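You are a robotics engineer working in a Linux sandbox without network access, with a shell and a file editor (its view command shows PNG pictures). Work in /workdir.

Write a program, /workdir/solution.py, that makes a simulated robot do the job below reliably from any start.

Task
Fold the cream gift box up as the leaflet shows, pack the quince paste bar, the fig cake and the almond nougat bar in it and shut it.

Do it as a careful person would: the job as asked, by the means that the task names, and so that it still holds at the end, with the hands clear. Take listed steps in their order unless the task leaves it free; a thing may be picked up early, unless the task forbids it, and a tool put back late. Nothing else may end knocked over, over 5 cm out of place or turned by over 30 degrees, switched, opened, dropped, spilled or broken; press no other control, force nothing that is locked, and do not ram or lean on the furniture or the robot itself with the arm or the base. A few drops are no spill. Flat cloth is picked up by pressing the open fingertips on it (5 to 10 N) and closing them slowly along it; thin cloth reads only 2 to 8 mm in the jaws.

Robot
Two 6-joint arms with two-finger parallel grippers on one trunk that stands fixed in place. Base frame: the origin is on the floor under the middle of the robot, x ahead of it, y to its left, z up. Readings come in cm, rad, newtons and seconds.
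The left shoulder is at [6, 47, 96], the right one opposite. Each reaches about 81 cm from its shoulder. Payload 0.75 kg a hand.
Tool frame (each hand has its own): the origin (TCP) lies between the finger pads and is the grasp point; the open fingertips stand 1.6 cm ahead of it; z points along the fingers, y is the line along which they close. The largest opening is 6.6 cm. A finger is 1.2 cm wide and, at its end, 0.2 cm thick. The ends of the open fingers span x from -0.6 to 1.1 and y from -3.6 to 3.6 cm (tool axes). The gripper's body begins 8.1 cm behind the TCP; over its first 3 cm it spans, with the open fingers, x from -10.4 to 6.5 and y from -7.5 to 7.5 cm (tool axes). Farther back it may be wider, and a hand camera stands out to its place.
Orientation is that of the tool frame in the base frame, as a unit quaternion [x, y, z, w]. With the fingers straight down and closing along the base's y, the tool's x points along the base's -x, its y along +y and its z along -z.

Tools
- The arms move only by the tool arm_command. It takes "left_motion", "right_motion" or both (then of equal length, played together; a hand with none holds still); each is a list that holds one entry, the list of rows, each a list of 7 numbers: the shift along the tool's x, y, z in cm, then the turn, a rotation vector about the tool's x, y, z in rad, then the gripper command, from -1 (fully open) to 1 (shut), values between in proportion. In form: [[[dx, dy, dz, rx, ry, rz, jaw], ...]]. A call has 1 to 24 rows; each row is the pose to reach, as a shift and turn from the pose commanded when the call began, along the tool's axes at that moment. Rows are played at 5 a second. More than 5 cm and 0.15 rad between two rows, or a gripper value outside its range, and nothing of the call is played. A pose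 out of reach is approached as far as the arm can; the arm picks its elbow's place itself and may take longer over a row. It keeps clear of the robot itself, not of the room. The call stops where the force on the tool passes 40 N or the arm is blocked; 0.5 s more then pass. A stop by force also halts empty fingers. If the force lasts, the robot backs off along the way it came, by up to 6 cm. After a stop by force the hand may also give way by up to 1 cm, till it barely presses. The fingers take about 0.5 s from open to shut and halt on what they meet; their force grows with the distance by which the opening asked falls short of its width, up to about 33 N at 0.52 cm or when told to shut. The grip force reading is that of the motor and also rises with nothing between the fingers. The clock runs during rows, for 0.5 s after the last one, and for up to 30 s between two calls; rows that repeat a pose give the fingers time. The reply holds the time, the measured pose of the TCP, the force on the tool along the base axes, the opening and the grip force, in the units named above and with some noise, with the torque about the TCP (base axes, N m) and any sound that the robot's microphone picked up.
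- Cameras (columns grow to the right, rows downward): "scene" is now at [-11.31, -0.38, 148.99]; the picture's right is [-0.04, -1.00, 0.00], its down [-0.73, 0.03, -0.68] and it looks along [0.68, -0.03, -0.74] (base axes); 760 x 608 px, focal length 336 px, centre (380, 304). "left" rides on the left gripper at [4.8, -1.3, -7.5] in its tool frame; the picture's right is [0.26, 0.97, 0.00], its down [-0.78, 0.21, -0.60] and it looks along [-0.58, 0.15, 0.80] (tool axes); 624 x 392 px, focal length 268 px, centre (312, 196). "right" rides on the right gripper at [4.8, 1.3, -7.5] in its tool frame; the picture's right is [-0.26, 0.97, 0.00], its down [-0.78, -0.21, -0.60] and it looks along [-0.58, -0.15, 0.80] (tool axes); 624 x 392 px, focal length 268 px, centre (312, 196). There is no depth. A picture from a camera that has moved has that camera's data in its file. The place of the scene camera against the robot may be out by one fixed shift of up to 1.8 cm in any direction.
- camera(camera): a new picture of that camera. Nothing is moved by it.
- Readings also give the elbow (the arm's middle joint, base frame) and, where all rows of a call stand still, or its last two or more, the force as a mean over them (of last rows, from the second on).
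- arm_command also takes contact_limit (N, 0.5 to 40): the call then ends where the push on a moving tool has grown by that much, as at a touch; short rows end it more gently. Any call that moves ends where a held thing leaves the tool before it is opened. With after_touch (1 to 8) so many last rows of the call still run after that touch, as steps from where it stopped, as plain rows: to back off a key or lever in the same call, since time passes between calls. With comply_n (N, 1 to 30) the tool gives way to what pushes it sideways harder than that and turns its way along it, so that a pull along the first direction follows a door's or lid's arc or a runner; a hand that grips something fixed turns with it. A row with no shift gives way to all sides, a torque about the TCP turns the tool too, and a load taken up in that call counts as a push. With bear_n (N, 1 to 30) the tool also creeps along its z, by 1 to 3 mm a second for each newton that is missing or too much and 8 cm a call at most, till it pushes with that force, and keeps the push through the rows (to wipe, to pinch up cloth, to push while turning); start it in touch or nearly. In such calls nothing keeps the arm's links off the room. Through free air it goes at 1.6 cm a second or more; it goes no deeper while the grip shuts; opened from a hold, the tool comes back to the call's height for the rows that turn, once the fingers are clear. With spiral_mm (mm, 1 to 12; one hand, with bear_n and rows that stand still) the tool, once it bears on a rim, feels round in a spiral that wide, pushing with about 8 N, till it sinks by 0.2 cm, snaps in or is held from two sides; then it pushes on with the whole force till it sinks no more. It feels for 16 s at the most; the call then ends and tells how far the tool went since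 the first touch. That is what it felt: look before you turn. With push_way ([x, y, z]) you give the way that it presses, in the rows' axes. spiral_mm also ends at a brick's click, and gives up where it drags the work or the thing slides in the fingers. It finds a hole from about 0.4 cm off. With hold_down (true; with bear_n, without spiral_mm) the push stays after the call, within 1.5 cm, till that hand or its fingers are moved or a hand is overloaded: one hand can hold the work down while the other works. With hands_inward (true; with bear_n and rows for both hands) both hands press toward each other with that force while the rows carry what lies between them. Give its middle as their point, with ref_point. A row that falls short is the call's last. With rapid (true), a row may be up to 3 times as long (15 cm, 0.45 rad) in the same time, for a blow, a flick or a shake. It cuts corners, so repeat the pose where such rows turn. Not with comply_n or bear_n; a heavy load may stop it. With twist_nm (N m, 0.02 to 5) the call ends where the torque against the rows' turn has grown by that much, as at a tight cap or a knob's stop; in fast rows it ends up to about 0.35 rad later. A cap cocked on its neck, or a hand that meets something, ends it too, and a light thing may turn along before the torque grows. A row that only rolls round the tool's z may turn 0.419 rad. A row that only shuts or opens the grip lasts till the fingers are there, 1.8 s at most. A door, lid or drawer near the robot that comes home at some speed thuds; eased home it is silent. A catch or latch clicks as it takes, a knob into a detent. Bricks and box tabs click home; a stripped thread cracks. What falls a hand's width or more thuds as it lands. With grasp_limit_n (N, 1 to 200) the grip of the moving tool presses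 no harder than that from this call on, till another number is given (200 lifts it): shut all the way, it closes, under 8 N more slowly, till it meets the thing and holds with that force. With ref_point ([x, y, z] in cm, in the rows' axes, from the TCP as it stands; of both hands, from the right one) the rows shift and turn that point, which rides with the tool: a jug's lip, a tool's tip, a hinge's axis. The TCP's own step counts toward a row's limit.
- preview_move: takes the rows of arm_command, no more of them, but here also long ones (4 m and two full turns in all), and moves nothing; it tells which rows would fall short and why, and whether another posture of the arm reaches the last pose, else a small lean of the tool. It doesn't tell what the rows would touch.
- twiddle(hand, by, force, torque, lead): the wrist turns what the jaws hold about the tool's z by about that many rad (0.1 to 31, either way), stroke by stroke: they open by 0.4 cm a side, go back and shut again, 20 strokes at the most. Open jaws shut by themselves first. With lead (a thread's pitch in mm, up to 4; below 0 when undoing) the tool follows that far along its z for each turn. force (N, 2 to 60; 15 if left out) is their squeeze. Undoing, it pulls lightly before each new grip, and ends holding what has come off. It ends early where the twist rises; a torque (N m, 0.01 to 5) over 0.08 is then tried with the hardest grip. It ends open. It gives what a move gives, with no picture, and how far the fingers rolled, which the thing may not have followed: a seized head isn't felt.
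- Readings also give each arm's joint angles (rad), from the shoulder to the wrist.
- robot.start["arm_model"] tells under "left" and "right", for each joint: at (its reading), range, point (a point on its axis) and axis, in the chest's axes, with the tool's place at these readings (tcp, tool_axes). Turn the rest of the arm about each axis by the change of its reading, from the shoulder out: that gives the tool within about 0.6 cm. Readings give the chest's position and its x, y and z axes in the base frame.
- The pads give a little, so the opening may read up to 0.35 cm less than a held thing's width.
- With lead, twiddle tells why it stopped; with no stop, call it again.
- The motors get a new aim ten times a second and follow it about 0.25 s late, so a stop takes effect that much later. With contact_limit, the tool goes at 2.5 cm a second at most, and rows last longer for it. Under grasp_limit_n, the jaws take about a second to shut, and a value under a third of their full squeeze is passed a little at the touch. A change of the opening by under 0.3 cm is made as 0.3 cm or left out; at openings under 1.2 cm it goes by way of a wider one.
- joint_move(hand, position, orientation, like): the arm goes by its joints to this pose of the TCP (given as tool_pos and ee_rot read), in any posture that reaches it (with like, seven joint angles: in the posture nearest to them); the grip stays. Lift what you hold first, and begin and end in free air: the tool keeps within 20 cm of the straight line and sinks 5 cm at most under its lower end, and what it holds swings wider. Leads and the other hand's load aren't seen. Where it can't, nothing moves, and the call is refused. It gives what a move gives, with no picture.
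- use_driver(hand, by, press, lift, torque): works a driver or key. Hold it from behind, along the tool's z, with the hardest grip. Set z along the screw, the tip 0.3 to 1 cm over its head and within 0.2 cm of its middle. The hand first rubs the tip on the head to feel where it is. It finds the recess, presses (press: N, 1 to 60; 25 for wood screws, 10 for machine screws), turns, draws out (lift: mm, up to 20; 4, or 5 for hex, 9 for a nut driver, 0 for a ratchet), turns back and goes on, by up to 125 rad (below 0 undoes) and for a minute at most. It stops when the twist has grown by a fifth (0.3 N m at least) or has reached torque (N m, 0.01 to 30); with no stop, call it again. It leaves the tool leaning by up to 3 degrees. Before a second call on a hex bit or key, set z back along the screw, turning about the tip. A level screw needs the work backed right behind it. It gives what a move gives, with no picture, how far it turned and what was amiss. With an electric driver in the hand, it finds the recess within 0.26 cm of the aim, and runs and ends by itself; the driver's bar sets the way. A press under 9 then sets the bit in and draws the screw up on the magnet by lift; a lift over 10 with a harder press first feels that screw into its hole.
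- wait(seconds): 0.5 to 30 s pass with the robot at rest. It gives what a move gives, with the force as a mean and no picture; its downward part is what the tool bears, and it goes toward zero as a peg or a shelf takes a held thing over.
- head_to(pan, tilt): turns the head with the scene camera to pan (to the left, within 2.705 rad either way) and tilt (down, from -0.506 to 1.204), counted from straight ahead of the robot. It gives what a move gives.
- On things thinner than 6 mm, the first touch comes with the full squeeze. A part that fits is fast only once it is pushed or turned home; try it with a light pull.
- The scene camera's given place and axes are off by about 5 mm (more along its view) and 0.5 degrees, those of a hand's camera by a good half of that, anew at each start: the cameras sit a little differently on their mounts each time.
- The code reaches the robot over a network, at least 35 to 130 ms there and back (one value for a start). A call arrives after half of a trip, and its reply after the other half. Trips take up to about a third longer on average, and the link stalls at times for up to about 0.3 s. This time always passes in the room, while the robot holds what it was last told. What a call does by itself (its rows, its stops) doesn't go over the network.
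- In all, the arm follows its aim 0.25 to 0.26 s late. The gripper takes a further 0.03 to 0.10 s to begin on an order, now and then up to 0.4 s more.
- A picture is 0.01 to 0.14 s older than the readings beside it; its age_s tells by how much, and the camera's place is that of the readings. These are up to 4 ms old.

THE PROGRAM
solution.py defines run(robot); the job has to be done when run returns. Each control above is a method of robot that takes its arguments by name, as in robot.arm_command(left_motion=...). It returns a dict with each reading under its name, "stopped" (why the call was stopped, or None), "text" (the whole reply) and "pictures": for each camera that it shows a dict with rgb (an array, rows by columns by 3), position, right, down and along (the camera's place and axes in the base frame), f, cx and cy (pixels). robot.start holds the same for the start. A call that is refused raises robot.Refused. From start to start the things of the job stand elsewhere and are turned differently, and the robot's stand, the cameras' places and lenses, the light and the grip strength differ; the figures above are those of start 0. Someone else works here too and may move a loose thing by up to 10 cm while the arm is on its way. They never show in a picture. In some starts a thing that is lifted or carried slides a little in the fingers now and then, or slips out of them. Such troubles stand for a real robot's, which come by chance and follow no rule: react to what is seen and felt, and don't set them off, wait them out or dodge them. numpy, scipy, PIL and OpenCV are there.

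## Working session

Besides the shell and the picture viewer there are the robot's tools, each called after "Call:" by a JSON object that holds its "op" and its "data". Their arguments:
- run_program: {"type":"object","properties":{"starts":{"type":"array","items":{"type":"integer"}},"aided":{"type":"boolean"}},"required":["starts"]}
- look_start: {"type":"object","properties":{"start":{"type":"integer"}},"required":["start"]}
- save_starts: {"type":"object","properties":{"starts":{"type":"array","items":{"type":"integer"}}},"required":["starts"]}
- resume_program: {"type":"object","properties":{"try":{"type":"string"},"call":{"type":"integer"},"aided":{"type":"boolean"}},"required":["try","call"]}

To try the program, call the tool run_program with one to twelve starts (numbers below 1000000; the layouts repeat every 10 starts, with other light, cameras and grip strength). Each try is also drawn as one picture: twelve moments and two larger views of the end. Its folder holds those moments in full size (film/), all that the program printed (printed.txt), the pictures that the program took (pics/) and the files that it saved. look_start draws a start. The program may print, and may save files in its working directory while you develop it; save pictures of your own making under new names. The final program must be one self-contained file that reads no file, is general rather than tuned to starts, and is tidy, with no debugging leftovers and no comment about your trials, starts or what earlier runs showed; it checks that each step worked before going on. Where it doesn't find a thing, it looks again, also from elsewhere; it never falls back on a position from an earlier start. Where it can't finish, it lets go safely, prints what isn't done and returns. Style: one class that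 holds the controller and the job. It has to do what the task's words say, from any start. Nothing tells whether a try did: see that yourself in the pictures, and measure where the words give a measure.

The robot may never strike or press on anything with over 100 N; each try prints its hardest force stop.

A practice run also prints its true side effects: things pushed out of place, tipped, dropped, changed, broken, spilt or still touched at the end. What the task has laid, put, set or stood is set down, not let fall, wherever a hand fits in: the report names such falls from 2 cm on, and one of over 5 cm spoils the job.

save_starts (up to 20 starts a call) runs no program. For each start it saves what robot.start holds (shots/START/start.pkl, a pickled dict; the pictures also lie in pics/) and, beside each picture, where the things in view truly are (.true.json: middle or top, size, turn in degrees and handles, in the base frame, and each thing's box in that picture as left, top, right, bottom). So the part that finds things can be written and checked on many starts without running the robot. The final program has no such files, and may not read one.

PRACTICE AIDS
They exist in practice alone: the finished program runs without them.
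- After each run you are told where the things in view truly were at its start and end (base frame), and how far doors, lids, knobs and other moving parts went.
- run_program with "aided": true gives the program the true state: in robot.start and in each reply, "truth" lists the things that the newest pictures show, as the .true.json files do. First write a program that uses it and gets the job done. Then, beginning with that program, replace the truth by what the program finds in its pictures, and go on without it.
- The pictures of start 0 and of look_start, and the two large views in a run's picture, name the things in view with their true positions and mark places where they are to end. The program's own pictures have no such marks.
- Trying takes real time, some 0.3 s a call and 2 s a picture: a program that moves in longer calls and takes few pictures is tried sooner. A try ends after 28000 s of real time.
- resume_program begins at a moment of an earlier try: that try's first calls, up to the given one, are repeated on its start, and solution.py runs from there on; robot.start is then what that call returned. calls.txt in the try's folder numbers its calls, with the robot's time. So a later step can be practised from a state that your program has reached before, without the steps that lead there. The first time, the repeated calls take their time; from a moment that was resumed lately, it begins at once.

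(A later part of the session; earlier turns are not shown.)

```bash
cd /workdir && cat src/b_core.py
```

```text
def to_table(view, pose, height, key, cell=0.5):
    """A layer of the view as a map of the plane at this height: rows along x, columns along y."""
    x, y = np.meshgrid(np.arange(*MAP_X, cell), np.arange(*MAP_Y, cell), indexing="ij")
    return sample(view[key], project(view, pose, np.stack([x, y, np.full_like(x, height)], -1)))


MAP_X, MAP_Y = (-10.0, 95.0), (-70.0, 70.0)
WORK_YAW = -90.0  # the lid points away from the robot
PRESS_POINTS = [np.array([side * u, v, CARD]) for side in (-1, 1) for u, v in (
    (19, 0), (13, 0), (12.7, -8.3), (12.7, 8.3), (11.3, 18), (6, 24.5), (7, -8.4), (7, 13), (7, 0))]
BLANK_MIDDLE = np.array([0.0, 6.0, 0.0])
HOLD_FORCE = 17.0


class BoxPacker:
    """Drives both arms and does the job."""

    def __init__(self, robot):
        self.robot = robot
        self.reading = robot.start
        self.offset = {hand: np.zeros(6) for hand in HANDS}  # true joint angles less the readings
        self.mount_error = {camera: np.zeros(6) for camera in (*HANDS, "scene")}
        self.white = {}
        self.goal, self.aim, self.way, self.push, self.jaw = {}, {}, {}, {}, {}
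        for hand in HANDS:
            self.resync(hand)
            self.jaw[hand] = self.width(hand)
        self.sightings, self.fingertips, self.stations = [], [], []
        self.origin, self.yaw, self.folds = np.zeros(3), 0.0, {}
        self.sounds = []

    # ------------------------------------------------------------------------------------ motion

    def joints(self, hand):
        return np.array(self.reading[f"{hand}_joint angles"])[[0, 1, 3, 4, 5, 6]]

    def width(self, hand):
        return self.reading[f"{hand}_gripper_width"]

    def where(self, hand):
        return forward(hand, self.joints(hand) + self.offset[hand])

    def resync(self, hand):
        """Takes the arm's measured posture as its commanded one, as the robot does after a stop."""
        self.goal[hand] = self.joints(hand) + self.offset[hand]
        self.aim[hand] = self.joints(hand) - JOINT_SAG
        self.way[hand], self.push[hand] = np.zeros(6), np.zeros(3)

    def rows(self, hand, waypoints, step):
        """Straight lines through the waypoints (tip, axes, jaw, push), cut into rows; None keeps a value."""
        last = [*forward(hand, self.goal[hand]), self.jaw[hand], self.push[hand]]
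        rows = []
        for waypoint in waypoints:
            tip, axes, jaw, push = [old if new is None else np.asarray(new, float)
                                    for old, new in itertools.zip_longest(last, waypoint)]
            turn = to_rotvec(last[1].T @ axes)
            count = int(np.ceil(max(1, np.linalg.norm(tip - last[0]) / step - 1e-6, np.linalg.norm(turn) / 0.11,
                                    np.linalg.norm(push - last[3]) / 5)))
            for part in np.arange(1, count + 1) / count:
                q = inverse(hand, last[0] + part * (tip - last[0]), last[1] @ from_rotvec(part * turn))
                rows.append((q, last[2] + part * (jaw - last[2]), last[3] + part * (push - last[3])))
            last = [tip, axes, jaw, push]
        return rows

    def joint_rows(self, hand, tip, axes, jaw):
        """Rows that blend the joint angles, for a flight whose straight line the wrist cannot follow."""
        start, end = self.goal[hand], inverse(hand, tip, axes)
        rows, last = [], forward(hand, start)
        for part in np.linspace(0, 1, 400)[1:]:
            q = start + (end - start) * part
            pose = forward(hand, q)
            if part == 1 or np.linalg.norm(pose[0] - last[0]) > 3.0 or np.linalg.norm(to_rotvec(last[1].T @ pose[1])) > 0.1:
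                rows.append((q, jaw, np.zeros(3)))
                last = pose
        return rows

    def play(self, paths, hold=0, settle=False, **options):
        """Plays rows on one arm or both, leading each joint by its friction; False after a stop."""
        length = max(map(len, paths.values())) + hold
        for first in range(0, length, 24):
            motions = {}
            for hand, path in paths.items():
                tip0, axes0 = forward(hand, self.aim[hand])
                motion = []
                for k in range(first, min(first + 24, length)):
                    q, jaw, push = path[min(k, len(path) - 1)]
                    self.way[hand] = np.clip(self.way[hand] + (q - self.goal[hand]) / 0.002, -1, 1)
                    self.aim[hand] = (q - self.offset[hand] - JOINT_SAG + JOINT_LAG * self.way[hand]
                                      + yielding(hand, q, push))
                    self.goal[hand], self.jaw[hand], self.push[hand] = q, float(jaw), push
                    tip, axes = forward(hand, self.aim[hand])
                    shift = axes0.T @ (tip - axes @ TIP - tip0) + TIP
                    motion.append(np.r_[shift, to_rotvec(axes0.T @ axes), np.clip(1 - 2 * jaw / OPEN, -1, 1)].tolist())
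                motions[f"{hand}_motion"] = [motion]
            self.reading = self.robot.arm_command(**motions, **options)
            if self.reading["stopped"] or "out of reach" in self.reading["text"]:
                for hand in paths:
                    self.resync(hand)
                return False
        if settle:
            for hand in paths:
                error = self.joints(hand) + self.offset[hand] - self.goal[hand]
                self.aim[hand] = self.aim[hand] + 0.7 * error * (abs(self.way[hand]) > 0.99)
        return True

    def move(self, hand, *waypoints, step=3.0, **options):
        return self.play({hand: self.rows(hand, waypoints, step)}, **options)

    def move_both(self, waypoints, step=3.0, **options):
        """Moves the hands together, so that they pass each of their waypoints at the same time."""
        return self.play({hand: self.rows(hand, points, step) for hand, points in waypoints.items()}, **options)

    def fly(self, targets):
        """Takes hands through free air to (tip, axes, jaw)."""
        paths = {}
        for hand, target in targets.items():
            try:
                paths[hand] = self.rows(hand, [target], 3.5)
                if abs(np.diff([self.goal[hand]] + [row[0] for row in paths[hand]], axis=0)).max() > 0.3:
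                    raise OutOfReach("the wrist would flip")
            except OutOfReach:
                paths[hand] = self.joint_rows(hand, *target[:3])
        if not self.play(paths, hold=1, settle=True):
            raise Failure("an arm was stopped on its way")

    def at(self, point):
        return self.origin + rz(self.yaw) @ point

    def pose(self, hand, point, axes, jaw=0.0, finger=(0, 0, 0), push=(0, 0, 0)):
        """A waypoint from values in the box frame, given as for the right hand and mirrored for the left.

        The point is midway between the fingertips, or on the one that lies more in the direction finger.
        """
        flip = rz(self.yaw) @ np.diag([HANDS[hand], 1.0, 1.0])
        tip = point - axes[:, 1] * np.sign(axes[:, 1] @ finger) * jaw / 2
        return self.origin + flip @ tip, flip @ axes @ np.diag([1.0, HANDS[hand], 1.0]), jaw, flip @ push

    def room_pose(self, hand, point, azimuth, elevation, roll=0.0):
        """The same from values in the base frame, with the height counted from the table."""
        flip = MIRROR if hand == "left" else np.eye(3)
        return flip @ point + self.origin[2] * UP, flip @ lean(azimuth, elevation, roll) @ flip

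    def park(self):
        self.fly({hand: (*self.room_pose(hand, (30, -34, 98 - self.origin[2]), -140, 85), OPEN) for hand in HANDS})

    # ------------------------------------------------------------------------------------ seeing

    def take(self, camera):
        """A new picture, white-balanced and split into the layers that the searches use."""
        picture = self.robot.camera(camera=camera)["pictures"][camera]
        rgb = gaussian_filter(picture["rgb"].astype(np.float32), (0.7, 0.7, 0))
        bright = (rgb[..., 0] > 150) & (rgb[..., 2] > 0.64 * rgb[..., 0])
        if camera not in self.white and bright.sum() > 3000:
            self.white[camera] = np.median(rgb[bright], 0)
        red, green, blue = np.moveaxis(rgb * 205 / self.white.get(camera, np.array([210, 200, 180])), -1, 0)
        axes = Rotation.from_matrix(np.column_stack([picture[key] for key in ("right", "down", "along")])).as_matrix()
        view = {"camera": camera, "f": picture["f"], "centre": np.array([picture["cx"], picture["cy"]]) - 0.5,
                "mount": (np.array(picture["position"]), axes), "q": None,
                "red": red, "green": green, "blue": blue,
                "card": np.float32((blue > 0.66 * red) & (red > 78) & (green > 0.8 * red)),
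                "wood": np.float32((blue < 0.6 * red) & (red > 40) & (green < 0.88 * red))}
        if camera in HANDS:
            view["q"] = self.joints(camera)
            tip, tool = forward(camera, view["q"])
            view["mount"] = (tool.T @ (view["mount"][0] - tip) + TIP, tool.T @ axes)
        return view

    @staticmethod
    def mounted(view, error):
        return view["mount"][0] + error[:3], view["mount"][1] @ from_rotvec(error[3:])

    def camera_pose(self, view, offset=None, mount_error=None):
        """Where the camera truly was, in the base frame."""
        camera = view["camera"]
        position, axes = self.mounted(view, (mount_error or self.mount_error)[camera])
        if camera not in HANDS:
            return position, axes
        tip, tool = forward(camera, view["q"] + (offset or self.offset)[camera])
        return tip + tool @ (position - TIP), tool @ axes

    @staticmethod
    def in_box_frame(pose, origin, yaw):
        return rz(-yaw) @ (pose[0] - origin), rz(-yaw) @ pose[1]

    def search_blank(self, view):
        """Looks for the flat blank's shape all over the table, and for the table's height by its size."""
        pose, best = self.camera_pose(view), (0.0, None, None)
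        heights = [self.origin[2]] if self.stations else np.arange(66.0, 84.0, 2.0)
        shapes = {}
        for yaw in range(-180, 180, 4):
            shape = np.zeros((65, 65), np.uint8)
            for panel in PANELS.values():
                cv2.fillConvexPoly(shape, np.int32(((panel[3] @ rz(yaw).T)[:, 1::-1] + 32) * 16), 1, shift=4)
            ring = cv2.dilate(shape, np.ones((7, 7), np.uint8)) - shape
            shapes[yaw] = np.float32(shape / shape.sum() - ring / ring.sum())
        for height in heights:
            signs = np.float32(to_table(view, pose, height, "card", 1.0) - to_table(view, pose, height, "wood", 1.0))
            for yaw, shape in shapes.items():
                _, score, _, (column, row) = cv2.minMaxLoc(cv2.matchTemplate(signs, shape, cv2.TM_CCORR))
                if score > best[0]:
                    best = (score, np.array([MAP_X[0] + row + 32, MAP_Y[0] + column + 32, height]), yaw)
        if best[0] < 0.85:
            return False
        _, self.origin, self.yaw = best
        return self.track([view], reaches=(6, 4, 3, 2), slack=2.0) > 60

    def track(self, views, free=(), reaches=(12, 8, 5, 3, 2), slack=1.0):
        """Refines the box's place and the folds named in free; returns how many edge points agree."""
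        cameras = [self.camera_pose(view) for view in views]

        def unpack(x):
            return (self.origin + [x[0], x[1], 0], self.yaw + x[2],
                    {**self.folds, **{name: self.folds.get(name, 0.0) + d for name, d in zip(free, x[3:])}})

        def state(x):
            origin, yaw, folds = unpack(x)
            return [self.in_box_frame(camera, origin, yaw) for camera in cameras], folds

        x, _, fitting = align(views, state, np.r_[slack, slack, 3 * slack, [6.0] * len(free)], reaches)
        self.origin, self.yaw, self.folds = unpack(x)
        return fitting

    def sight(self, view):
        """Notes where the camera stood against the flat blank, and where it saw the fingertips."""
        position, axes = self.in_box_frame(self.camera_pose(view), self.origin, self.yaw)
        own = view["camera"] in HANDS

        def state(x):
            return [(position + x[:3], from_rotvec(x[3:]) @ axes)], {}

        spread = [1.0] * 3 + [0.06] * 3 if own else [3.0] * 3 + [0.04] * 3
        x, covariance, fitting = align([view], state, np.array(spread),
                                       (35, 25, 15, 8, 5, 3, 2) if own else (6, 4, 3, 2))
        note = {key: view[key] for key in ("camera", "q", "mount", "f", "centre")}
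        if fitting > 45:
            noise = np.diag(np.square([0.05] * 3 + [0.002] * 3)) if own else 0.0
            self.sightings.append({**note, "pose": state(x)[0][0], "station": len(self.stations) - 1,
                                   "weight": np.linalg.inv(np.linalg.cholesky(covariance + noise))})
        if own and self.width(view["camera"]) > OPEN - 0.1:
            for outline in FINGER_OUTLINES * [1, HANDS[view["camera"]], 1]:
                pixels = project(view, view["mount"], outline)
                self.fingertips.append({**note, "point": outline[1:3].mean(0), "pixel": find_finger(view, pixels)
                                        + project(view, view["mount"], outline[1:3].mean(0))})

    def calibrate(self):
        """Fits joint offsets, camera mounts, table height and the blank's places to all the sightings."""
        spread = np.r_[[0.04] * 12, ([0.25] * 3 + [0.005] * 3) * 2, [1.2] * 3 + [0.009] * 3]

        def unpack(x):
            return (dict(zip(HANDS, x[:12].reshape(2, 6))), dict(zip(self.mount_error, x[12:30].reshape(3, 6))),
                    x[30], x[31:].reshape(-1, 3))

        def errors(x):
            offset, mount_error, height, stations = unpack(x)
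            rows = [x[:30] / spread]
            for note in self.sightings:
                bx, by, yaw = stations[note["station"]]
                position, axes = self.in_box_frame(self.camera_pose(note, offset, mount_error), [bx, by, height], yaw)
                rows.append(note["weight"] @ np.r_[position - note["pose"][0], to_rotvec(axes @ note["pose"][1].T)])
            for note in self.fingertips:
                mount = self.mounted(note, mount_error[note["camera"]])
                rows.append((project(note, mount, note["point"]) - note["pixel"]) / 1.5)
            return np.concatenate(rows)

        start = np.r_[np.ravel(list(self.offset.values())), np.ravel(list(self.mount_error.values())),
                      self.origin[2], np.ravel(self.stations)]
        fit = least_squares(errors, start, loss="soft_l1", f_scale=2.0, x_scale="jac", max_nfev=30)
        offset, self.mount_error, height, stations = unpack(fit.x)
        for hand in HANDS:
            self.goal[hand] = self.goal[hand] + offset[hand] - self.offset[hand]
        self.offset, self.stations = offset, list(stations)
        self.origin, self.yaw = np.array([*stations[-1][:2], height]), stations[-1][2]
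        return fit

    def find_blank(self):
        """Finds the flat blank in the scene camera, moving the arms out of the way if need be."""
        for attempt in range(3):
            view = self.take("scene")
            if self.search_blank(view):
                return view
            self.fly({hand: (*self.room_pose(hand, (26, -44, 99 + 3 * attempt - self.origin[2]), -170, 85), OPEN) for hand in HANDS})
        raise Failure("the flat box is not to be seen")

    def survey(self, poses):
        """Takes pictures of the blank from these poses of both hands and calibrates the robot with them."""
        for _ in range(3):
            view = self.find_blank()
            origin, yaw, count = self.origin, self.yaw, len(self.sightings)
            self.stations.append(np.array([*origin[:2], yaw]))
            self.sight(view)
            for pose in poses:
                self.fly({hand: (*self.room_pose(hand, *pose), OPEN) for hand in HANDS})
                for hand in HANDS:
                    self.sight(self.take(hand))
            self.park()
            self.find_blank()
            if np.linalg.norm(self.origin - origin) < 0.3 and abs(wrap(self.yaw - yaw)) < 1.0:
                return self.calibrate()
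            del self.sightings[count:], self.stations[-1]
        raise Failure("the box does not lie still")

    def map_table(self, view):
        """Notes the part of the table that is seen to be there, and where the things at its back begin."""
        pose = self.camera_pose(view)
        wood = np.uint8(to_table(view, pose, self.origin[2], "wood", 1.0) > 0.5)
        _, labels, stats, _ = cv2.connectedComponentsWithStats(cv2.morphologyEx(wood, cv2.MORPH_OPEN, np.ones((3, 3))))
        rows, columns = np.nonzero(labels == 1 + np.argmax(stats[1:, cv2.CC_STAT_AREA]))
        self.table = cv2.convexHull(np.float32(np.c_[rows + MAP_X[0], columns + MAP_Y[0]]))
        blank = silhouette(view, self.in_box_frame(pose, self.origin, self.yaw), self.folds)
        view["other"] = view["card"] * (1 - cv2.dilate(blank, np.ones((7, 7), np.uint8)))
        x = np.arange(*MAP_X, 0.5)
        middle = abs(np.arange(*MAP_Y, 0.5)) < 25
        blocked = (to_table(view, pose, self.origin[2], "other")[:, middle] > 0.5).sum(1) > 16
        self.far = x[np.argmax((blocked & (x > 50)) | (x > 80))]

    # ------------------------------------------------------------------------- moving the blank

    def blank_path(self, middle, turn, count):
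        """The blank's origin and yaw while its middle goes straight to this place and it turns so far."""
        start = self.at(BLANK_MIDDLE)
        return [(start + part * (middle - start) - rz(self.yaw + part * turn) @ BLANK_MIDDLE, self.yaw + part * turn)
                for part in np.linspace(0, 1, count)]

    def plan_drag(self, middle, turn):
        """The two points, as far apart as can be, by which the hands can take the blank along that path."""
        path = self.blank_path(middle, turn, 4)
        farthest = [(origin + RIM[::4, 0] @ rz(yaw).T)[:, 0].max() for origin, yaw in path]
        if max(farthest) > max(self.far - 1.0, farthest[0] + 0.1):
            return None
        tracks = {hand: [] for hand in HANDS}
        for hand, point in itertools.product(HANDS, PRESS_POINTS):
            track = np.array([origin + rz(yaw) @ point for origin, yaw in path])
            try:
                for tip in track:
                    inverse(hand, tip, self.drag_axes(hand))
            except OutOfReach:
                continue
            if all(tip[0] > 28 and cv2.pointPolygonTest(self.table, tuple(map(float, tip[:2])), True) > 1 for tip in track):
                tracks[hand].append((point, track))
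        pairs = [(np.linalg.norm(a - b), {"left": a, "right": b})
                 for (a, left), (b, right) in itertools.product(tracks["left"], tracks["right"])
                 if (left - right)[:, 1].min() > 9]
        apart, points = max(pairs, key=lambda pair: pair[0], default=(0, None))
        return points if apart > 22 or abs(turn) < 15 else None

    def drag_axes(self, hand):
        return self.room_pose(hand, (0, 0, 0), -112, 58)[1]

    def drag(self, points, middle, turn):
        """Presses two fingertips on the blank and slides it over the table."""
        path = self.blank_path(middle, turn, 9)
        tracks = {hand: np.array([origin + rz(yaw) @ point for origin, yaw in path]) + 0.3 * UP
                  for hand, point in points.items()}
        self.fly({hand: (track[0] + 7 * UP, self.drag_axes(hand), 0.0) for hand, track in tracks.items()})
        self.move_both({hand: [(track[0] + 1.5 * UP,)] for hand, track in tracks.items()}, step=1.5, settle=True)
        self.move_both({hand: [(track[0],), (None, None, None, -10 * UP)] for hand, track in tracks.items()}, step=0.5)
        pace = max(np.linalg.norm(np.diff(track, axis=0), axis=1).max() for track in tracks.values())
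        paths = {}
        for hand, track in tracks.items():
            fine = np.array([np.interp(np.linspace(0, 8, int(8 * pace) + 4), range(9), c) for c in track.T]).T
            paths[hand] = [(b, None, None, 5 * (b - a) / (np.linalg.norm(b - a) + 0.05) - 10 * UP)
                           for a, b in zip(fine, fine[1:])]
        self.play({hand: [(inverse(hand, tip, self.drag_axes(hand)), 0.0, push) for tip, _, _, push in path]
                   for hand, path in paths.items()}, hold=1)
        self.move_both({hand: [(self.where(hand)[0], None, None, np.zeros(3)), (self.where(hand)[0] + 7 * UP,)]
                        for hand in HANDS}, step=2.0)
        self.origin, self.yaw = path[-1]

    def place_blank(self):
        """Slides and turns the flat blank to where both arms can work on it, with its lid away from the robot."""
        for _ in range(12):
            self.map_table(self.find_blank())
            goal = np.array([min(self.far - 22.5, 44.0), 0.0, self.origin[2]])
            pivot = np.array([min(self.far - 26.5, 43.0), 0.0, self.origin[2]])
            needed = wrap(WORK_YAW - self.yaw)
            if abs(needed) < 4 and np.linalg.norm(self.at(BLANK_MIDDLE) - goal) < 1.6:
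                return
            for limit in (60, 48, 36, 24, 12, 0):
                turn = np.clip(needed, -limit, limit)
                middle = goal if turn == needed else pivot
                points = self.plan_drag(middle, turn)
                if points:
                    self.drag(points, middle, turn)
                    self.park()
                    break
        raise Failure("the flat box could not be brought into place")

    def prepare(self):
        self.robot.head_to(pan=0.0, tilt=0.95)
        self.park()
        self.survey([((36, -14, 20), -130, 85, 0), ((42, -15, 16), -100, 62, 35), ((33, -13, 17), -130, 60, 80)])
        self.place_blank()
        self.survey([((38, -17, 9), -90, 35, 90), ((48, -14, 11), -90, 45, 90), ((36, -11, 11), -110, 65, 0),
                     ((38, -12, 13), -150, 55, 60)])
```

```bash
cd /workdir && cat src/c_fold.py src/z_dev.py dev/s12.py dev/mk.py
```

```text
    # ----------------------------------------------------------------------------------- folding

    def look(self, *cameras, free=()):
        return self.track([self.take(camera) for camera in ("scene", *cameras)], free, reaches=(8, 5, 3, 2))

    def locate(self, *cameras, free=()):
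        """Like look, for a box that may have been pushed some way from where it was."""
        views = [self.take(camera) for camera in ("scene", *cameras)]
        view, camera, margin, best = views[0], self.camera_pose(views[0]), 45, None
        for turn in range(-24, 25, 3):
            mask = silhouette(view, self.in_box_frame(camera, self.origin, self.yaw + turn), self.folds)
            grown = cv2.dilate(mask, np.ones((7, 7), np.uint8))
            x, y, w, h = cv2.boundingRect(grown)
            shape = np.float32(grown)[y:y + h, x:x + w] - 2 * mask[y:y + h, x:x + w]
            wood = np.pad(view["wood"], margin)[y:y + h + 2 * margin, x:x + w + 2 * margin]
            _, score, _, corner = cv2.minMaxLoc(cv2.matchTemplate(wood, shape, cv2.TM_CCORR))
            if best is None or score > best[0]:
                best = (score, turn, np.array(corner) - margin)
        pixel = project(view, camera, self.origin) + best[2]
        ray = camera[1] @ [*(pixel - view["centre"]) / view["f"], 1.0]
        self.origin, self.yaw = camera[0] + ray * (self.origin[2] - camera[0][2]) / ray[2], self.yaw + best[1]
        return self.track(views, free, reaches=(5, 4, 3, 2))

    def withdraw(self, hand, *steps):
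        """Takes the hand away by these steps in the box frame, without turning it."""
        tip = forward(hand, self.goal[hand])[0]
        ways = np.cumsum([(0, 0, 0), *steps], 0) * [HANDS[hand], 1, 1] @ rz(self.yaw).T
        self.move(hand, *[(tip + way, None, None, np.zeros(3)) for way in ways], step=2.5)

    def arrive(self, targets):
        """Takes hands to these waypoints; one that has to turn far does so out at the side of the box."""
        aside = {}
        for hand, (tip, axes, jaw, _) in targets.items():
            if abs(inverse(hand, tip, axes) - self.goal[hand])[3:].max() > 0.7:
                aside[hand] = (self.pose(hand, np.array([22.0, -3, 14]), np.eye(3))[0], axes, jaw)
        if aside:
            self.move_both({hand: [(target[0],)] for hand, target in aside.items()}, step=4.0)
            self.fly(aside)
        self.fly(targets)

    def hold_down(self, hand, u, v, axes, jaw=0.0, above=8.0):
        """Presses the fingertips on a flat part of the box."""
        def at(z, force=0.0):
            return self.pose(hand, np.array([u, v, CARD + 0.5 * abs(axes[2, 0]) + z]), axes, jaw, push=-force * UP)
        self.arrive({hand: at(above)})
        self.move(hand, at(1.0), step=2.0, settle=True)
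        self.move(hand, at(0), at(0, HOLD_FORCE), step=0.5)

    def work(self, hand, waypoints, step):
        """Moves one hand while the other holds the box down and braces it against the push."""
        holder, rows = OTHER[hand], self.rows(hand, waypoints, step)
        brace = [(self.goal[holder], self.jaw[holder], -HOLD_FORCE * UP - 0.7 * push * [1, 1, 0]) for _, _, push in rows]
        if not self.play({hand: rows, holder: brace}):
            raise Failure(f"the {hand} hand was stopped")

    def prise(self, hand, edge, outward, axes, radius, angle, force):
        """Lifts a flap off the table by the friction of one fingertip, pressed hard against its edge."""
        way = rz(outward) @ [1, 0, 0]

        def at(out, up, push=(0, 0, 0)):
            point = np.array([*edge, 0.2 * np.hypot(*axes[:2, 2])]) + out * way + up * UP
            return self.pose(hand, point, axes, OPEN, way, push)

        def arc(a, push):
            return at(radius * (cosd(a) - 1), radius * sind(a), -push * (cosd(a) * way + sind(a) * UP))

        self.arrive({hand: at(0.6, 4)})
        self.look(hand)
        self.move(hand, at(0.55, 0.8), step=1.5, settle=True)
        self.work(hand, [at(0.5, 0), at(0.5, 0, -4 * UP), at(0, 0, -4 * UP)]
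                  + [at(0, 0, -4 * UP - force * part * way) for part in (0.2, 0.4, 0.6, 0.8, 1)], 0.25)
        self.work(hand, [at(0, 0, -2 * UP - force * way)] + [arc(a, force) for a in np.linspace(0, angle, 5)], 0.3)
        self.work(hand, [arc(angle, 0), at(1.5, radius * sind(angle))], 1.0)

    def raise_front(self):
        """Prises up the right front ear, slips a finger under it to the front wall and lifts that."""
        axes = lean(-20, 30, 90)

        def at(u, fold, radius=4.6, inward=0.0, force=0.0):
            point = [u, -HALF_DEPTH, 0.15] + rx(-fold) @ [0, -radius, -0.55 * sind(fold)]
            return self.pose("right", point, axes, OPEN, -UP, force * rx(-fold) @ UP - [inward, 0, 0])

        self.hold_down("left", -3.0, -4.9, lean(22, 50))
        self.prise("right", (15.5, -7.9), 0, lean(0, 78, 90), 5.5, 30, 14)
        self.note("prised", "right front ear", cams=["right"])
        self.arrive({"right": self.pose("right", np.array([17.0, -9.7, 3]), axes, OPEN, -UP)})
        self.look("right", free=["right front ear"])
        self.move("right", at(16.5, 12, 4.2), settle=True)
        self.work("right", [at(16.2, 0, 4.2), at(10.5, 0), at(10.3, 0, inward=4)], 0.5)
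        self.work("right", [at(10.0, 8, inward=7, force=8), at(9.2, 14, inward=7, force=9), at(8.5, 22, inward=6, force=9)], 0.3)
        self.note("under", "front", "right front ear", cams=["right"])
        self.work("right", [at(8.2, fold, inward=2, force=9) for fold in range(30, 61, 10)], 0.8)
        self.note("60", "front", "right front ear", cams=["right"])
        self.work("right", [at(8.2, fold, inward=2, force=9) for fold in range(70, 91, 10)], 0.8)
        self.note("pushed", "front", "right front ear", cams=["right"])
        self.work("right", [at(8.2, 65), at(8.2, 35), at(8.2, 20), at(17, 20)], 2.0)
        self.folds.update({"front": 42.0, "right front ear": 12.0})
        self.withdraw("left", (2, 2, 9), (18, 0, 2))
        self.withdraw("right", (4, 0, 8))

    def on_front(self, hand, fold, jaw, radius=2.3, shift=(0, 0, 0), force=0.0):
        """The waypoint with the jaws astride the front wall, in its plane."""
        point = np.add([5.0, -HALF_DEPTH, CARD / 2], shift) + rx(-fold) @ [0, -radius, 0]
        return self.pose(hand, point, rx(90 - fold) @ ry(20) @ lean(-90, 90, -90), jaw, push=-force * UP)

    def pinch_front(self, hand):
        shift = (0, -3.0 * sind(max(70 - self.folds["front"], 0)), 0)
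        self.arrive({hand: self.on_front(hand, 78, 5.6, 9.0, shift)})
        self.move(hand, self.on_front(hand, 78, 5.6, 1.6, shift), step=1.5)
        self.move(hand, self.on_front(hand, 78, 0.0, 1.9, shift), self.on_front(hand, 78, 0.0, 2.3, shift), hold=2)
        self.note("pinched %.2f" % self.width(hand), "front")

    def release_front(self, hand):
        self.move(hand, self.on_front(hand, 74, 0.0), step=1.5)
        self.move(hand, self.on_front(hand, 74, 4.0), self.on_front(hand, 74, 4.0), self.on_front(hand, 74, 4.0, 9.0))

    def fold_front(self):
        self.locate(free=["front"])
        self.pinch_front("right")
        self.origin, self.yaw = np.array([37.5, 0.0, self.origin[2]]), WORK_YAW
        self.move("right", self.on_front("right", 74, 0.0), step=1.0)
        self.move("right", *[self.on_front("right", fold, 0.0, force=4) for fold in range(78, 139, 10)], hold=1)
        self.note("turned", "front")
        self.move("right", *[self.on_front("right", fold, 0.0) for fold in range(124, 73, -10)])
        self.folds["front"] = 72.0
        self.note("rest", "front")

    def fold_back(self):
        """Lifts the box by its front wall to get the jaws round a wing of the lid, and swings the back wall up by that."""
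        def on_wing(fold, jaw, radius=0.4, force=0.0):
            turn, normal = min(fold, 85), rx(fold) @ UP
            bend = np.interp(fold, (15, 60, 100, 145), (35, 18, 18, 0))
            slant = np.interp(fold, (15, 70, 100, 145), (0, 18, 18, 35))
            point = rx(fold) @ ([9.2, 11.8, -0.7 * sind(fold - turn)] + ry(-bend) @ [radius, 0, 0])
            return self.pose("left", point + [0, HALF_DEPTH, 0], rx(turn) @ ry(-bend) @ lean(slant, 0, 90), jaw,
                             -normal, force * normal)

        def under(u, z):
            return self.pose("left", np.array([u, 17.5, z]), lean(0, 35, 90), 5.6, -UP)

        self.move("right", self.on_front("right", 68, 0.0, shift=9 * UP), step=2.0)
        self.arrive({"left": under(17.5, 3.5)})
        self.move("left", under(16.5, 0.5), under(9.8, 0.5), step=1.5)
        self.note("under", "front", "back", "left wing")
        self.move("right", self.on_front("right", 72, 0.0), step=1.5)
        self.move("left", under(9.8, 1.2), on_wing(8, 0.0), hold=2)
        self.note("pinched %.2f" % self.width("left"), "front", "back", "left wing")
        self.release_front("right")
        self.hold_down("right", 0, -0.5, lean(-10, 55))
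        self.note("held", "front", "back", "left wing")
        self.work("left", [on_wing(8, 1.5)] + [on_wing(fold, 2.0, force=3) for fold in range(20, 91, 10)], 1.5)
        self.note("pushed", "back", "lid", "left wing")
        self.work("left", [on_wing(fold, 3.0) for fold in range(80, 39, -10)], 2.5)
        self.folds["back"] = 44.0
        self.withdraw("right", (0, 0, 8))
        self.hold_down("right", 13.5, -2.0, lean(0, 45), 5.0)
        self.work("left", [on_wing(fold, OPEN, force=3) for fold in range(56, 157, 10)], 1.5)
        self.note("pushed", "back", "lid", "left wing")
        self.work("left", [on_wing(fold, OPEN) for fold in range(140, 69, -10)] + [on_wing(70, OPEN, 8.0)], 2.5)
        self.folds.update({"back": 72.0, "front": 70.0, "left wing": 18.0})
        self.note("back done", "back", "lid", "left wing")

    def fold_ears(self, hand):
        for wall, side in (("back", 1), ("front", -1)):
            def at(angle, reach=3.9):
                turn, shift = panel_frames({**self.folds, f"right {wall} ear": angle})[f"right {wall} ear"]
                point = [9.98 + reach, side * np.interp(angle, (40, 150), (8.9, 7.1)), -0.15]
                return self.pose(hand, turn @ point + shift, lean(-10 * side, 34, 25 - 10 * side))
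            self.arrive({hand: at(-25, 8.5)})
            self.look(hand)
            self.work(hand, [at(-25, 4.6)] + [at(angle) for angle in range(-10, 156, 15)], 1.0)
            self.note("pushed", wall, f"{hand} {wall} ear")
            self.work(hand, [at(angle) for angle in (120, 95, 70)] + [at(50, 9)], 2.0)
            self.folds[f"{hand} {wall} ear"] = 75.0
            self.note("ear done", wall, f"{hand} {wall} ear")

    def on_side(self, hand, outer, roll, elevation, jaw, finger, radius=3.6, force=0.0):
        """The waypoint with one fingertip on the outside of a side's inner wall, when the side is folded so far."""
        turn, shift = panel_frames({"right outer": outer, "right top": roll / 2, "right inner": roll / 2})["right inner"]
        axes = rx(np.interp(outer + roll, (60, 150), (0, 12))) @ lean(0, elevation, 90)
        return self.pose(hand, turn @ [16.3 + radius, 0, -0.1] + shift, axes, jaw, finger * np.array([1, 0, -1]),
                         force * turn @ UP)

    def raise_side(self, hand):
        """Prises up the edge of a side, slips a finger under it and swings it up."""
        names = [f"{hand} {part}" for part in ("outer", "top", "inner", "front ear", "back ear")] + ["front", "back"]
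        self.hold_down(OTHER[hand], 3.5, 0, lean(-35, 62, 150))
        self.prise(hand, (21.6, 0), 0, lean(0, 80, 90), 11.3, 32, 14)
        self.note("prised", *names[:3])
        self.arrive({hand: self.on_side(hand, 14, 0, 28, OPEN, 1, 7.5)})
        self.work(hand, [self.on_side(hand, 1.5, 0, 28, OPEN, 1, radius) for radius in (6.8, 3.0)], 1.0)
        self.work(hand, [self.on_side(hand, outer, outer / 6, 28, OPEN, 1, 3.2, 2) for outer in range(10, 91, 10)], 1.5)
        self.note("up", *names)

    def roll_side(self, hand):
        """Rolls a side's inner wall over the ears with one finger and squeezes the tabs home against the other."""
        names = [f"{hand} {part}" for part in ("outer", "top", "inner", "front ear", "back ear")] + ["front", "back"]
        self.move(hand, self.on_side(hand, 34, 0, 35, 5.0, -1, 4.2),
                  *[self.on_side(hand, outer, outer / 6, 20 + outer / 3, 5.6, -1, 4.2, 2) for outer in range(45, 91, 15)], step=1.5)
        self.note("up", *names)
        for roll in (50, 80, 105):
            self.move(hand, *[self.on_side(hand, 89, roll - d, 40 + 0.5 * min(roll - d, 100), 6.0, -1, 4.2, 5) for d in (14, 0)], step=0.8)
            self.note(f"roll {roll}", *names)
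        self.mark("astride")
        for roll, jaw in ((120, 5.2), (135, 4.4), (150, 3.5), (165, 2.4), (175, 1.5)):
            self.move(hand, self.on_side(hand, 90, roll, 90, jaw, -1, 4.2, 2), step=0.5)
            self.note(f"roll {roll}", *names)
        tip, axes, _, _ = self.on_side(hand, 90, 180, 90, 1.0, -1, 4.0)
        self.move(hand, (tip, axes, 0.0, -5 * UP), hold=4)
        self.note("squeezed %.2f" % self.width(hand), *names)
        self.mark("squeezed")
        self.move(hand, (tip, axes, 4.0, np.zeros(3)), hold=2)
        self.withdraw(hand, (0, 0, 8))
        self.note("released", *names)

    def on_ears(self, hand, fold, above=0.0, force=0.0):
        """The waypoint with a fingertip on the top edge of either ear, when both walls are folded so far."""
        turn, shift = panel_frames({"back": fold, "right back ear": 75})["right back ear"]
        u, v, z = turn @ [14.3, 9.92, CARD / 2] + shift
        return self.pose(hand, np.array([u - 0.035 * force, 0, z + above - 0.3]), rx(np.interp(fold, (76, 90), (0, 8))) @ lean(0, 90),
                         min(2 * v - 0.2, OPEN), push=-force * UP)

    def press_ears(self, hand):
        """Holds the front and back walls upright by pressing a fingertip on the top edge of either ear."""
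        names = ["front", "back", f"{hand} front ear", f"{hand} back ear"]
        self.arrive({hand: self.on_ears(hand, 68, 5)})
        self.look(hand)
        self.note("hover", *names, cams=[hand])
        self.move(hand, self.on_ears(hand, 68, 1.2), step=1.5, settle=True)
        self.move(hand, self.on_ears(hand, 68), self.on_ears(hand, 68, force=20), step=0.5)
        self.note("touch", *names, cams=[hand])
        self.move(hand, *[self.on_ears(hand, fold, force=22) for fold in range(71, 93, 3)], hold=1)
        self.note("pressed", *names, cams=[hand])
        self.folds.update(front=90.0, back=89.0)


import pickle, base64, time, traceback
np.set_printoptions(precision=2,suppress=True,linewidth=200)
def short(n): return n.replace('right ','R').replace('left ','L').replace('front ear','fe').replace('back ear','be')
class Counter:
    def __init__(s,r,n): s.r=r; s.n=n; s.start=r.start; s.Refused=r.Refused; s.T={}; s.seen=[]; s.fresh=set(); s.f=open('log.txt','w'); s.note(r.start)
    def note(s,r):
        if r.get('truth') and r.get('pictures'):
            s.seen=[]
            for t in r['truth']:
                n=t['name'].replace('cream gift box ','').replace('cream gift box','box').replace(' wall','').replace('lid wing','wing').replace(' flap',''); s.T[n]=t; s.seen.append(n); s.fresh.add(n)
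    def __getattr__(s,k):
        def f(**kw):
            s.n+=1; r=getattr(s.r,k)(**kw)
            if k!='camera': s.fresh=set()
            s.note(r)
            extra=[l for l in r.get('text','').split('\n') if l.strip() and not l.startswith(('stops so','t:','left_','right_','chest','head','left joints','right joints','truth'))]
            if k!='camera' and (extra or r.get('stopped')): print(f'   #{s.n} TEXT',str(extra)[:300],file=s.f); s.f.flush()
            return r
        return f
class Dev(BoxPacker):
    def log(s,*a): print(f"#{s.robot.n} {s.reading['t']:.0f}s",*a,file=s.robot.f); s.robot.f.flush()
    def mark(s,name):
        st={k:v for k,v in s.__dict__.items() if k not in('robot','reading','dry','VERB','note') and not callable(v)}
        pickle.dump((s.robot.n,st),open(f'state_{name}.pkl','wb')); s.log('MARK',name)
    def truth(s,tag='',cam='scene',take=True):
        if take: s.take(cam)
        T=s.robot.T
        if 'box' in T:
            b=T['box']; s.log('TRUE',tag,b['centre'],b['yaw'],b['tilt'],{n:round(T[n]['now']) for n in s.robot.seen if 'now' in T[n] and abs(T[n]['now'])>1.5})
    def note(s,tag,*names,cams=('scene',)):
        for c in cams: s.robot.camera(camera=c)
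        T=s.robot.T
        def derive():
            b=T.get('box',{})
            for w,sg in (('front',-1),('back',1)):
                if w in s.robot.fresh or not b or b['centre']==0: continue
                es=[]
                for h in HANDS:
                    n=f'{h} {w} ear'
                    if n in s.robot.fresh:
                        v=sg*(rz(-b['yaw'])@(np.array(T[n]['centre'])-b['centre']))[1]-5.75; bb=2.75*sind(T[n]['now'])
                        es.append(np.degrees(np.arccos(np.clip(v/np.hypot(2.68,bb),-1,1))-np.arctan2(bb,2.68)))
                if es: T[w]={'now':np.mean(es)+0.0,'derived':1}; s.robot.fresh.add(w)
        for c in HANDS:
            if any(n not in s.robot.fresh for n in names): derive()
            if any(n not in s.robot.fresh for n in names): s.robot.camera(camera=c)
        derive(); b=T.get('box',{})
        s.log('  ',tag,' '.join(short(n)+':'+(('~' if 'derived' in T[n] else '')+str(round(T[n]['now'])) if n in s.robot.fresh else '?') for n in names),'box',b.get('centre'),b.get('yaw'),*(['tilt',b['tilt']] if b.get('tilt') else []),'F',np.int32(rz(-s.yaw)@s.reading['left_contact_force']),np.int32(rz(-s.yaw)@s.reading['right_contact_force']))
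    def look(s,*c,free=()): return s.lookrep(super().look(*c,free=free),free)
    def locate(s,*c,free=()): return s.lookrep(super().locate(*c,free=free),free)
    def lookrep(s,n,free):
        T=s.robot.T; b=T.get('box')
        if b and b['centre']!=0: s.log('   look',n,'err',s.origin[:2]-b['centre'][:2],round(s.yaw-b['yaw'],1),{k:(round(s.folds[k]),round(T[k]['now']) if k in s.robot.fresh else None) for k in free})
        return n
    VERB=False; DATA=[]
    def play(s,paths,**k):
        ok=super().play(paths,**k)
        for h in paths: s.DATA.append((h,s.aim[h].copy(),s.joints(h),s.reading[h+'_contact_force'],s.reading.get(h+'_torque'),s.push[h]))
        pickle.dump(s.DATA,open('data.pkl','wb')); return ok
    def work(s,h,*a,**k):
        super().work(h,*a,**k)
        if s.VERB:
            t,R=s.where(h); g,G=forward(h,s.goal[h]); B=rz(-s.yaw)
            s.log('      w goal',B@(g-s.origin),'err',B@(t-g),'rot',np.round(B@np.degrees(to_rotvec(R@G.T)),1),'push',np.round(B@s.push[h]),'F',np.round(B@s.reading[h+'_contact_force']),'holder err',B@(s.where(OTHER[h])[0]-forward(OTHER[h],s.goal[OTHER[h]])[0]),np.round(B@s.reading[OTHER[h]+'_contact_force']))
    def tipbox(s,h): return rz(-s.yaw)@(s.where(h)[0]-s.origin)
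    def calibrate(s):
        t=time.process_time(); fit=super().calibrate()
        s.log('CAL n',{c:sum(x['camera']==c for x in s.sightings) for c in s.mount_error},'chi %.2f max %.1f'%(np.sqrt(np.mean(fit.fun[30:]**2)),abs(fit.fun).max()),'box',s.origin,round(s.yaw,1),'cpu %.1f'%(time.process_time()-t))
        for h in HANDS: s.log('   ',h,np.degrees(s.offset[h]),s.mount_error[h][:3])
        s.truth('cal',take=False)
    def drag(s,points,middle,turn):
        s.log('DRAG from',s.origin[:2],round(s.yaw),'turn %.0f'%turn,'to',middle[:2],{h:p[:2].tolist() for h,p in points.items()},'far',s.far); super().drag(points,middle,turn)
def run(robot):
    n,st=pickle.loads(base64.b64decode(STATE)) if STATE else (0,{})
    b=Dev(Counter(robot,n)); b.__dict__.update(st); b.VERB=False
    try: script(b)
    except Exception: b.log(traceback.format_exc()[-1500:]); print('FAILED',traceback.format_exc()[-200:])
def script(b):
    b.fold_back(); b.mark('back')
    b.fold_ears('left'); b.withdraw('right',(0,0,8)); b.hold_down('left',14,0,lean(0,45),OPEN); b.fold_ears('right'); b.mark('ears')
    b.withdraw('left',(0,0,8)); b.raise_side('left')
    L='left'
    b.work(L, [b.on_side(L, outer, 0, 28, OPEN, 1, 3.2) for outer in (70, 50, 35)] + [b.on_side(L, 30, 0, 35, OPEN, 1, 9.5), b.on_side(L, 34, 0, 35, 5.0, -1, 7.5)], 2.5)
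    b.folds['left outer']=43
    b.withdraw('right',(0,0,9)); b.mark('up')
    b.press_ears('right'); b.mark('pressed')
    b.roll_side('left'); b.mark('rolled')
# usage: mk.py script.py [run state]
import sys,glob,base64,pickle
parts=sorted(glob.glob('/workdir/src/[a-z]_*.py')); st=''
if len(sys.argv)>2:
    d=glob.glob('/workdir/runs/'+sys.argv[2]+'*')[0]; raw=open(f'{d}/state_{sys.argv[3]}.pkl','rb').read(); st=base64.b64encode(raw).decode(); print(d.split('/')[-1],'call',pickle.loads(raw)[0])
src=''.join(open(p).read() for p in parts)+f'\nSTATE={st!r}\n'+open(sys.argv[1]).read()
compile(src,'solution.py','exec'); open('/workdir/solution.py','w').write(src)
```

```bash
cd /workdir && cat dev/dry.py dev/geo2.py dev/t14.py dev/logs.sh dev/sc.py dev/tips.py dev/end.py dev/mont.py; ls runs | tail -5; ls start0/pics
```

```text
# dry run: perfect kinematic robot, no vision
import sys,json,os,pickle
os.makedirs('/tmp/dry',exist_ok=True); src=open('/workdir/solution.py').read(); os.chdir('/tmp/dry'); exec(src)
class Fake:
    class Refused(Exception): pass
    def __init__(s,st):
        s.q={h:st['aim'][h]+JOINT_SAG for h in HANDS}; s.cmd={h:forward(h,st['aim'][h]) for h in HANDS}; s.w=dict(st['jaw']); s.t=0; s.start=s.read()
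        s.pics=pickle.load(open('/workdir/shots/7/start.pkl','rb'))['pictures']
    def read(s):
        r=dict(t=s.t,stopped=None,text='')
        for h in HANDS: r[h+'_joint angles']=list(np.insert(s.q[h],2,0)); r[h+'_gripper_width']=s.w[h]; r[h+'_contact_force']=[0,0,0]
        return r
    def arm_command(s,left_motion=None,right_motion=None,**kw):
        for h,m in (('left',left_motion),('right',right_motion)):
            if not m: continue
            rows=np.array([[0]*7]+m[0],float); n=len(m[0])
            d=np.linalg.norm(np.diff(rows[:,:3],axis=0),axis=1).max(); a=max((Rotation.from_rotvec(x[3:6]).inv()*Rotation.from_rotvec(y[3:6])).magnitude() for x,y in zip(rows,rows[1:]))
            if d>5 or a>0.15: print('ROW TOO LONG',h,round(d,1),round(a,3),[f.name+str(f.lineno) for f in traceback.extract_stack()[-6:-2]])
            t,A=s.cmd[h]; B=A@from_rotvec(rows[-1,3:6]); s.cmd[h]=(t-A@TIP+A@rows[-1,:3]+B@TIP,B); s.w[h]=(1-rows[-1,6])*3.3; s.q[h]=BOX[0].goal[h]-BOX[0].offset[h]
        s.t+=n*0.2+0.6; return s.read()
    def wait(s,seconds): return s.read()
    def camera(s,camera): return {'pictures':s.pics}
n,st=pickle.loads(base64.b64decode(STATE)); b=Dev(Counter(Fake(st),n)); b.__dict__.update(st); BOX=[b]; b.dry=True
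b.track=lambda *a,**k:999; b.take=lambda c:None; b.locate=lambda *a,**k:999; b.robot.T['box']=dict(centre=0,yaw=0,tilt=0)
exec(open('/workdir/dev/hand.py').read()); FR=[]; play0=b.play; SHOW=eval(sys.argv[1]) if len(sys.argv)>1 else []
def play(paths,**k):
    n=max(map(len,paths.values())); worst={}; st=[f for f in traceback.extract_stack() if f.name not in('play','move','move_both','fly','work','<module>','script')]
    for i in sorted(set(list(range(1,n,2))+[n-1])):
        hands={h:(*forward(h,paths[h][min(i,len(paths[h])-1)][0]),paths[h][min(i,len(paths[h])-1)][1]) if h in paths else (*forward(h,b.goal[h]),b.jaw[h]) for h in HANDS}
        for key,v in tight(clearances(hands,b.origin,b.yaw,b.folds,b.far)).items():
            if key[0][2]=='f' and key[1][:2]!='R.' and (key[0][0]=='L' and 'left' not in paths or key[0][0]=='R' and 'right' not in paths or key[1] in('table','floor') and v>-0.15 or len(paths)==2 and np.linalg.norm(paths['left' if key[0][0]=='L' else 'right'][0][2])>12): continue
            if v<worst.get(key,(9,))[0]: worst[key]=(v,i)
    r=play0(paths,**k)
    if b.robot.n in SHOW: FR.append(draw(hands,b.origin,b.yaw,b.folds,str(b.robot.n)))
    if worst: print('#%d'%b.robot.n,'/'.join(f.name for f in st[-2:]),n,' '.join(f'{a}|{c}:{v}@{i}' for (a,c),(v,i) in list(worst.items())[:6]))
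    return r
if os.environ.get('CHECK','1')=='1': b.play=play
try: script(b)
finally:
    if FR: cv2.imwrite('/workdir/v/b.png',np.vstack(FR))
print('dry ok, calls',b.robot.n-n,'time',round(b.reading['t']))
exec(open('/workdir/src/a_head.py').read()); exec(open('/workdir/dev/hand.py').read()); np.set_printoptions(precision=2,suppress=True,linewidth=200)
O=np.array([38.,0,74]); YAW=-90
def pose(hand,point,axes,jaw=0.0,finger=(0,0,0)):
    flip=rz(YAW)@np.diag([HANDS[hand],1.,1.]); tip=point-axes[:,1]*np.sign(axes[:,1]@finger)*jaw/2
    return O+flip@tip,flip@axes@np.diag([1.,HANDS[hand],1.]),jaw
def feasible(h,p):
    try: inverse(h,*p[:2]); return True
    except OutOfReach: return False
exec(open('/workdir/dev/geo2.py').read())
def on_wing(fold, jaw, radius=0.4, sl=18,be=0,tu=85):
    turn, normal = np.interp(fold,(0,85,110,150),(0,85,85,tu)), rx(fold) @ UP
    bend, slant = np.interp(fold, (15, 60,100,145), (35, 18,18,be)), np.interp(fold, (15, 70,100,145), (0, 18,18,sl))
    point = rx(fold) @ ([9.2, 11.8, -0.7 * sind(fold - turn)] + ry(-bend) @ [radius, 0, 0])
    return pose("left", point + [0, HALF_DEPTH, 0], rx(turn) @ ry(-bend) @ lean(slant, 0, 90), jaw, -normal)
hold=pose('right',np.array([13.5,-2.0,0.65]),lean(0,45),5.0)
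for sl,be,tu in ((30,0,85),(35,0,85),(35,-10,85),(35,0,100),(35,0,70),(40,10,85)):
  print(sl,be,tu)
  for fold,back,lid in ((115,100,10),(135,120,11),(145,128,11),(155,138,13),(165,143,22)):
    p=on_wing(fold,6.6,sl=sl,be=be,tu=tu); folds={'back':back,'lid':lid,'front':71,'left wing':20}
    try: q=np.round(inverse('left',*p[:2])[3:],2)
    except OutOfReach as e: q=str(e)[-26:]
    print('  ',fold,q,{k:v for k,v in tight(clearances({'left':p,'right':hold},O,YAW,folds)).items() if not (k[0][:3]=='R.f' and k[1] in('table','right outer','right top'))})
# usage: logs.sh [prefix] [grep pattern]
p=${1:-$(ls /workdir/runs | tail -1 | cut -c1-3)}; [ "$p" = "-" ] && p=$(ls /workdir/runs | tail -1 | cut -c1-3)
for d in /workdir/runs/${p}_*; do echo "== $(basename $d)"; grep -E "${2:-.}" $d/log.txt | cut -c1-260; done
import sys,glob; sys.path.insert(0,'/workdir/dev')
from mont import mont
d=sorted(glob.glob('/workdir/runs/*'))[-1] if len(sys.argv)<2 or sys.argv[1]=='-' else glob.glob('/workdir/runs/'+sys.argv[1]+'*')[0]
f=sorted(glob.glob(d+'/pics/*.png'),key=lambda x:int(x.split('/')[-1].split('_')[0]))
sl=eval('f['+(sys.argv[2] if len(sys.argv)>2 else '-9:')+']')
mont('/workdir/v/b.png',sl,3,0.7,crop=(255,165,505,322) if len(sys.argv)<4 else eval(sys.argv[3]))
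import sys,glob
from PIL import Image
d=sorted(glob.glob('/workdir/runs/*'))[-1]; cam=sys.argv[1]; n=int(sys.argv[2])
f=sorted(glob.glob(d+f'/pics/*{cam}.png'),key=lambda x:int(x.split('/')[-1].split('_')[0]))[-n:]
M=Image.new('RGB',(1260,280*((n+1)//2)))
for i,n in enumerate(f): M.paste(Image.open(n).rotate(180).crop((150,170,460,330)).resize((620,280),Image.LANCZOS),((i%2)*630,(i//2)*280))
M.save('/workdir/v/b.png')
import sys,glob
from PIL import Image
d=sorted(glob.glob('/workdir/runs/*'))[-1] if len(sys.argv)<2 else glob.glob('/workdir/runs/'+sys.argv[1]+'*')[0]
Image.open(d+'/film.png').crop((0,600,1280,1000)).save('/workdir/v/b.png')
import sys,glob
from PIL import Image, ImageDraw
# usage: mont.py out cols scale files...
def mont(out,files,cols=2,scale=1.0,rot=True,crop=None):
    ims=[]
    for f in files:
        im=Image.open(f).convert('RGB')
        if rot and ('left' in f or 'right' in f): im=im.rotate(180)
        if crop and ('scene' in f or 'film' in f): im=im.crop(crop)
        ims.append((f,im))
    W=int(624*scale); H=int(392*scale)
    M=Image.new('RGB',(W*cols,H*((len(ims)+cols-1)//cols)))
    for i,(f,im) in enumerate(ims):
        k=min(W/im.width,H/im.height); im=im.resize((int(im.width*k),int(im.height*k)),Image.LANCZOS)
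        ImageDraw.Draw(im).text((3,3),f.split('/')[-1],fill=(255,0,0))
        M.paste(im,((i%cols)*W,(i//cols)*H))
    M.save(out)
if __name__=='__main__':
    mont(sys.argv[1],sys.argv[4:],int(sys.argv[2]),float(sys.argv[3]))
033_start7
034_start7
035_start7
036_start7
037_start7
000_left.json
000_left.png
000_right.json
000_right.png
000_scene.json
000_scene.png
```

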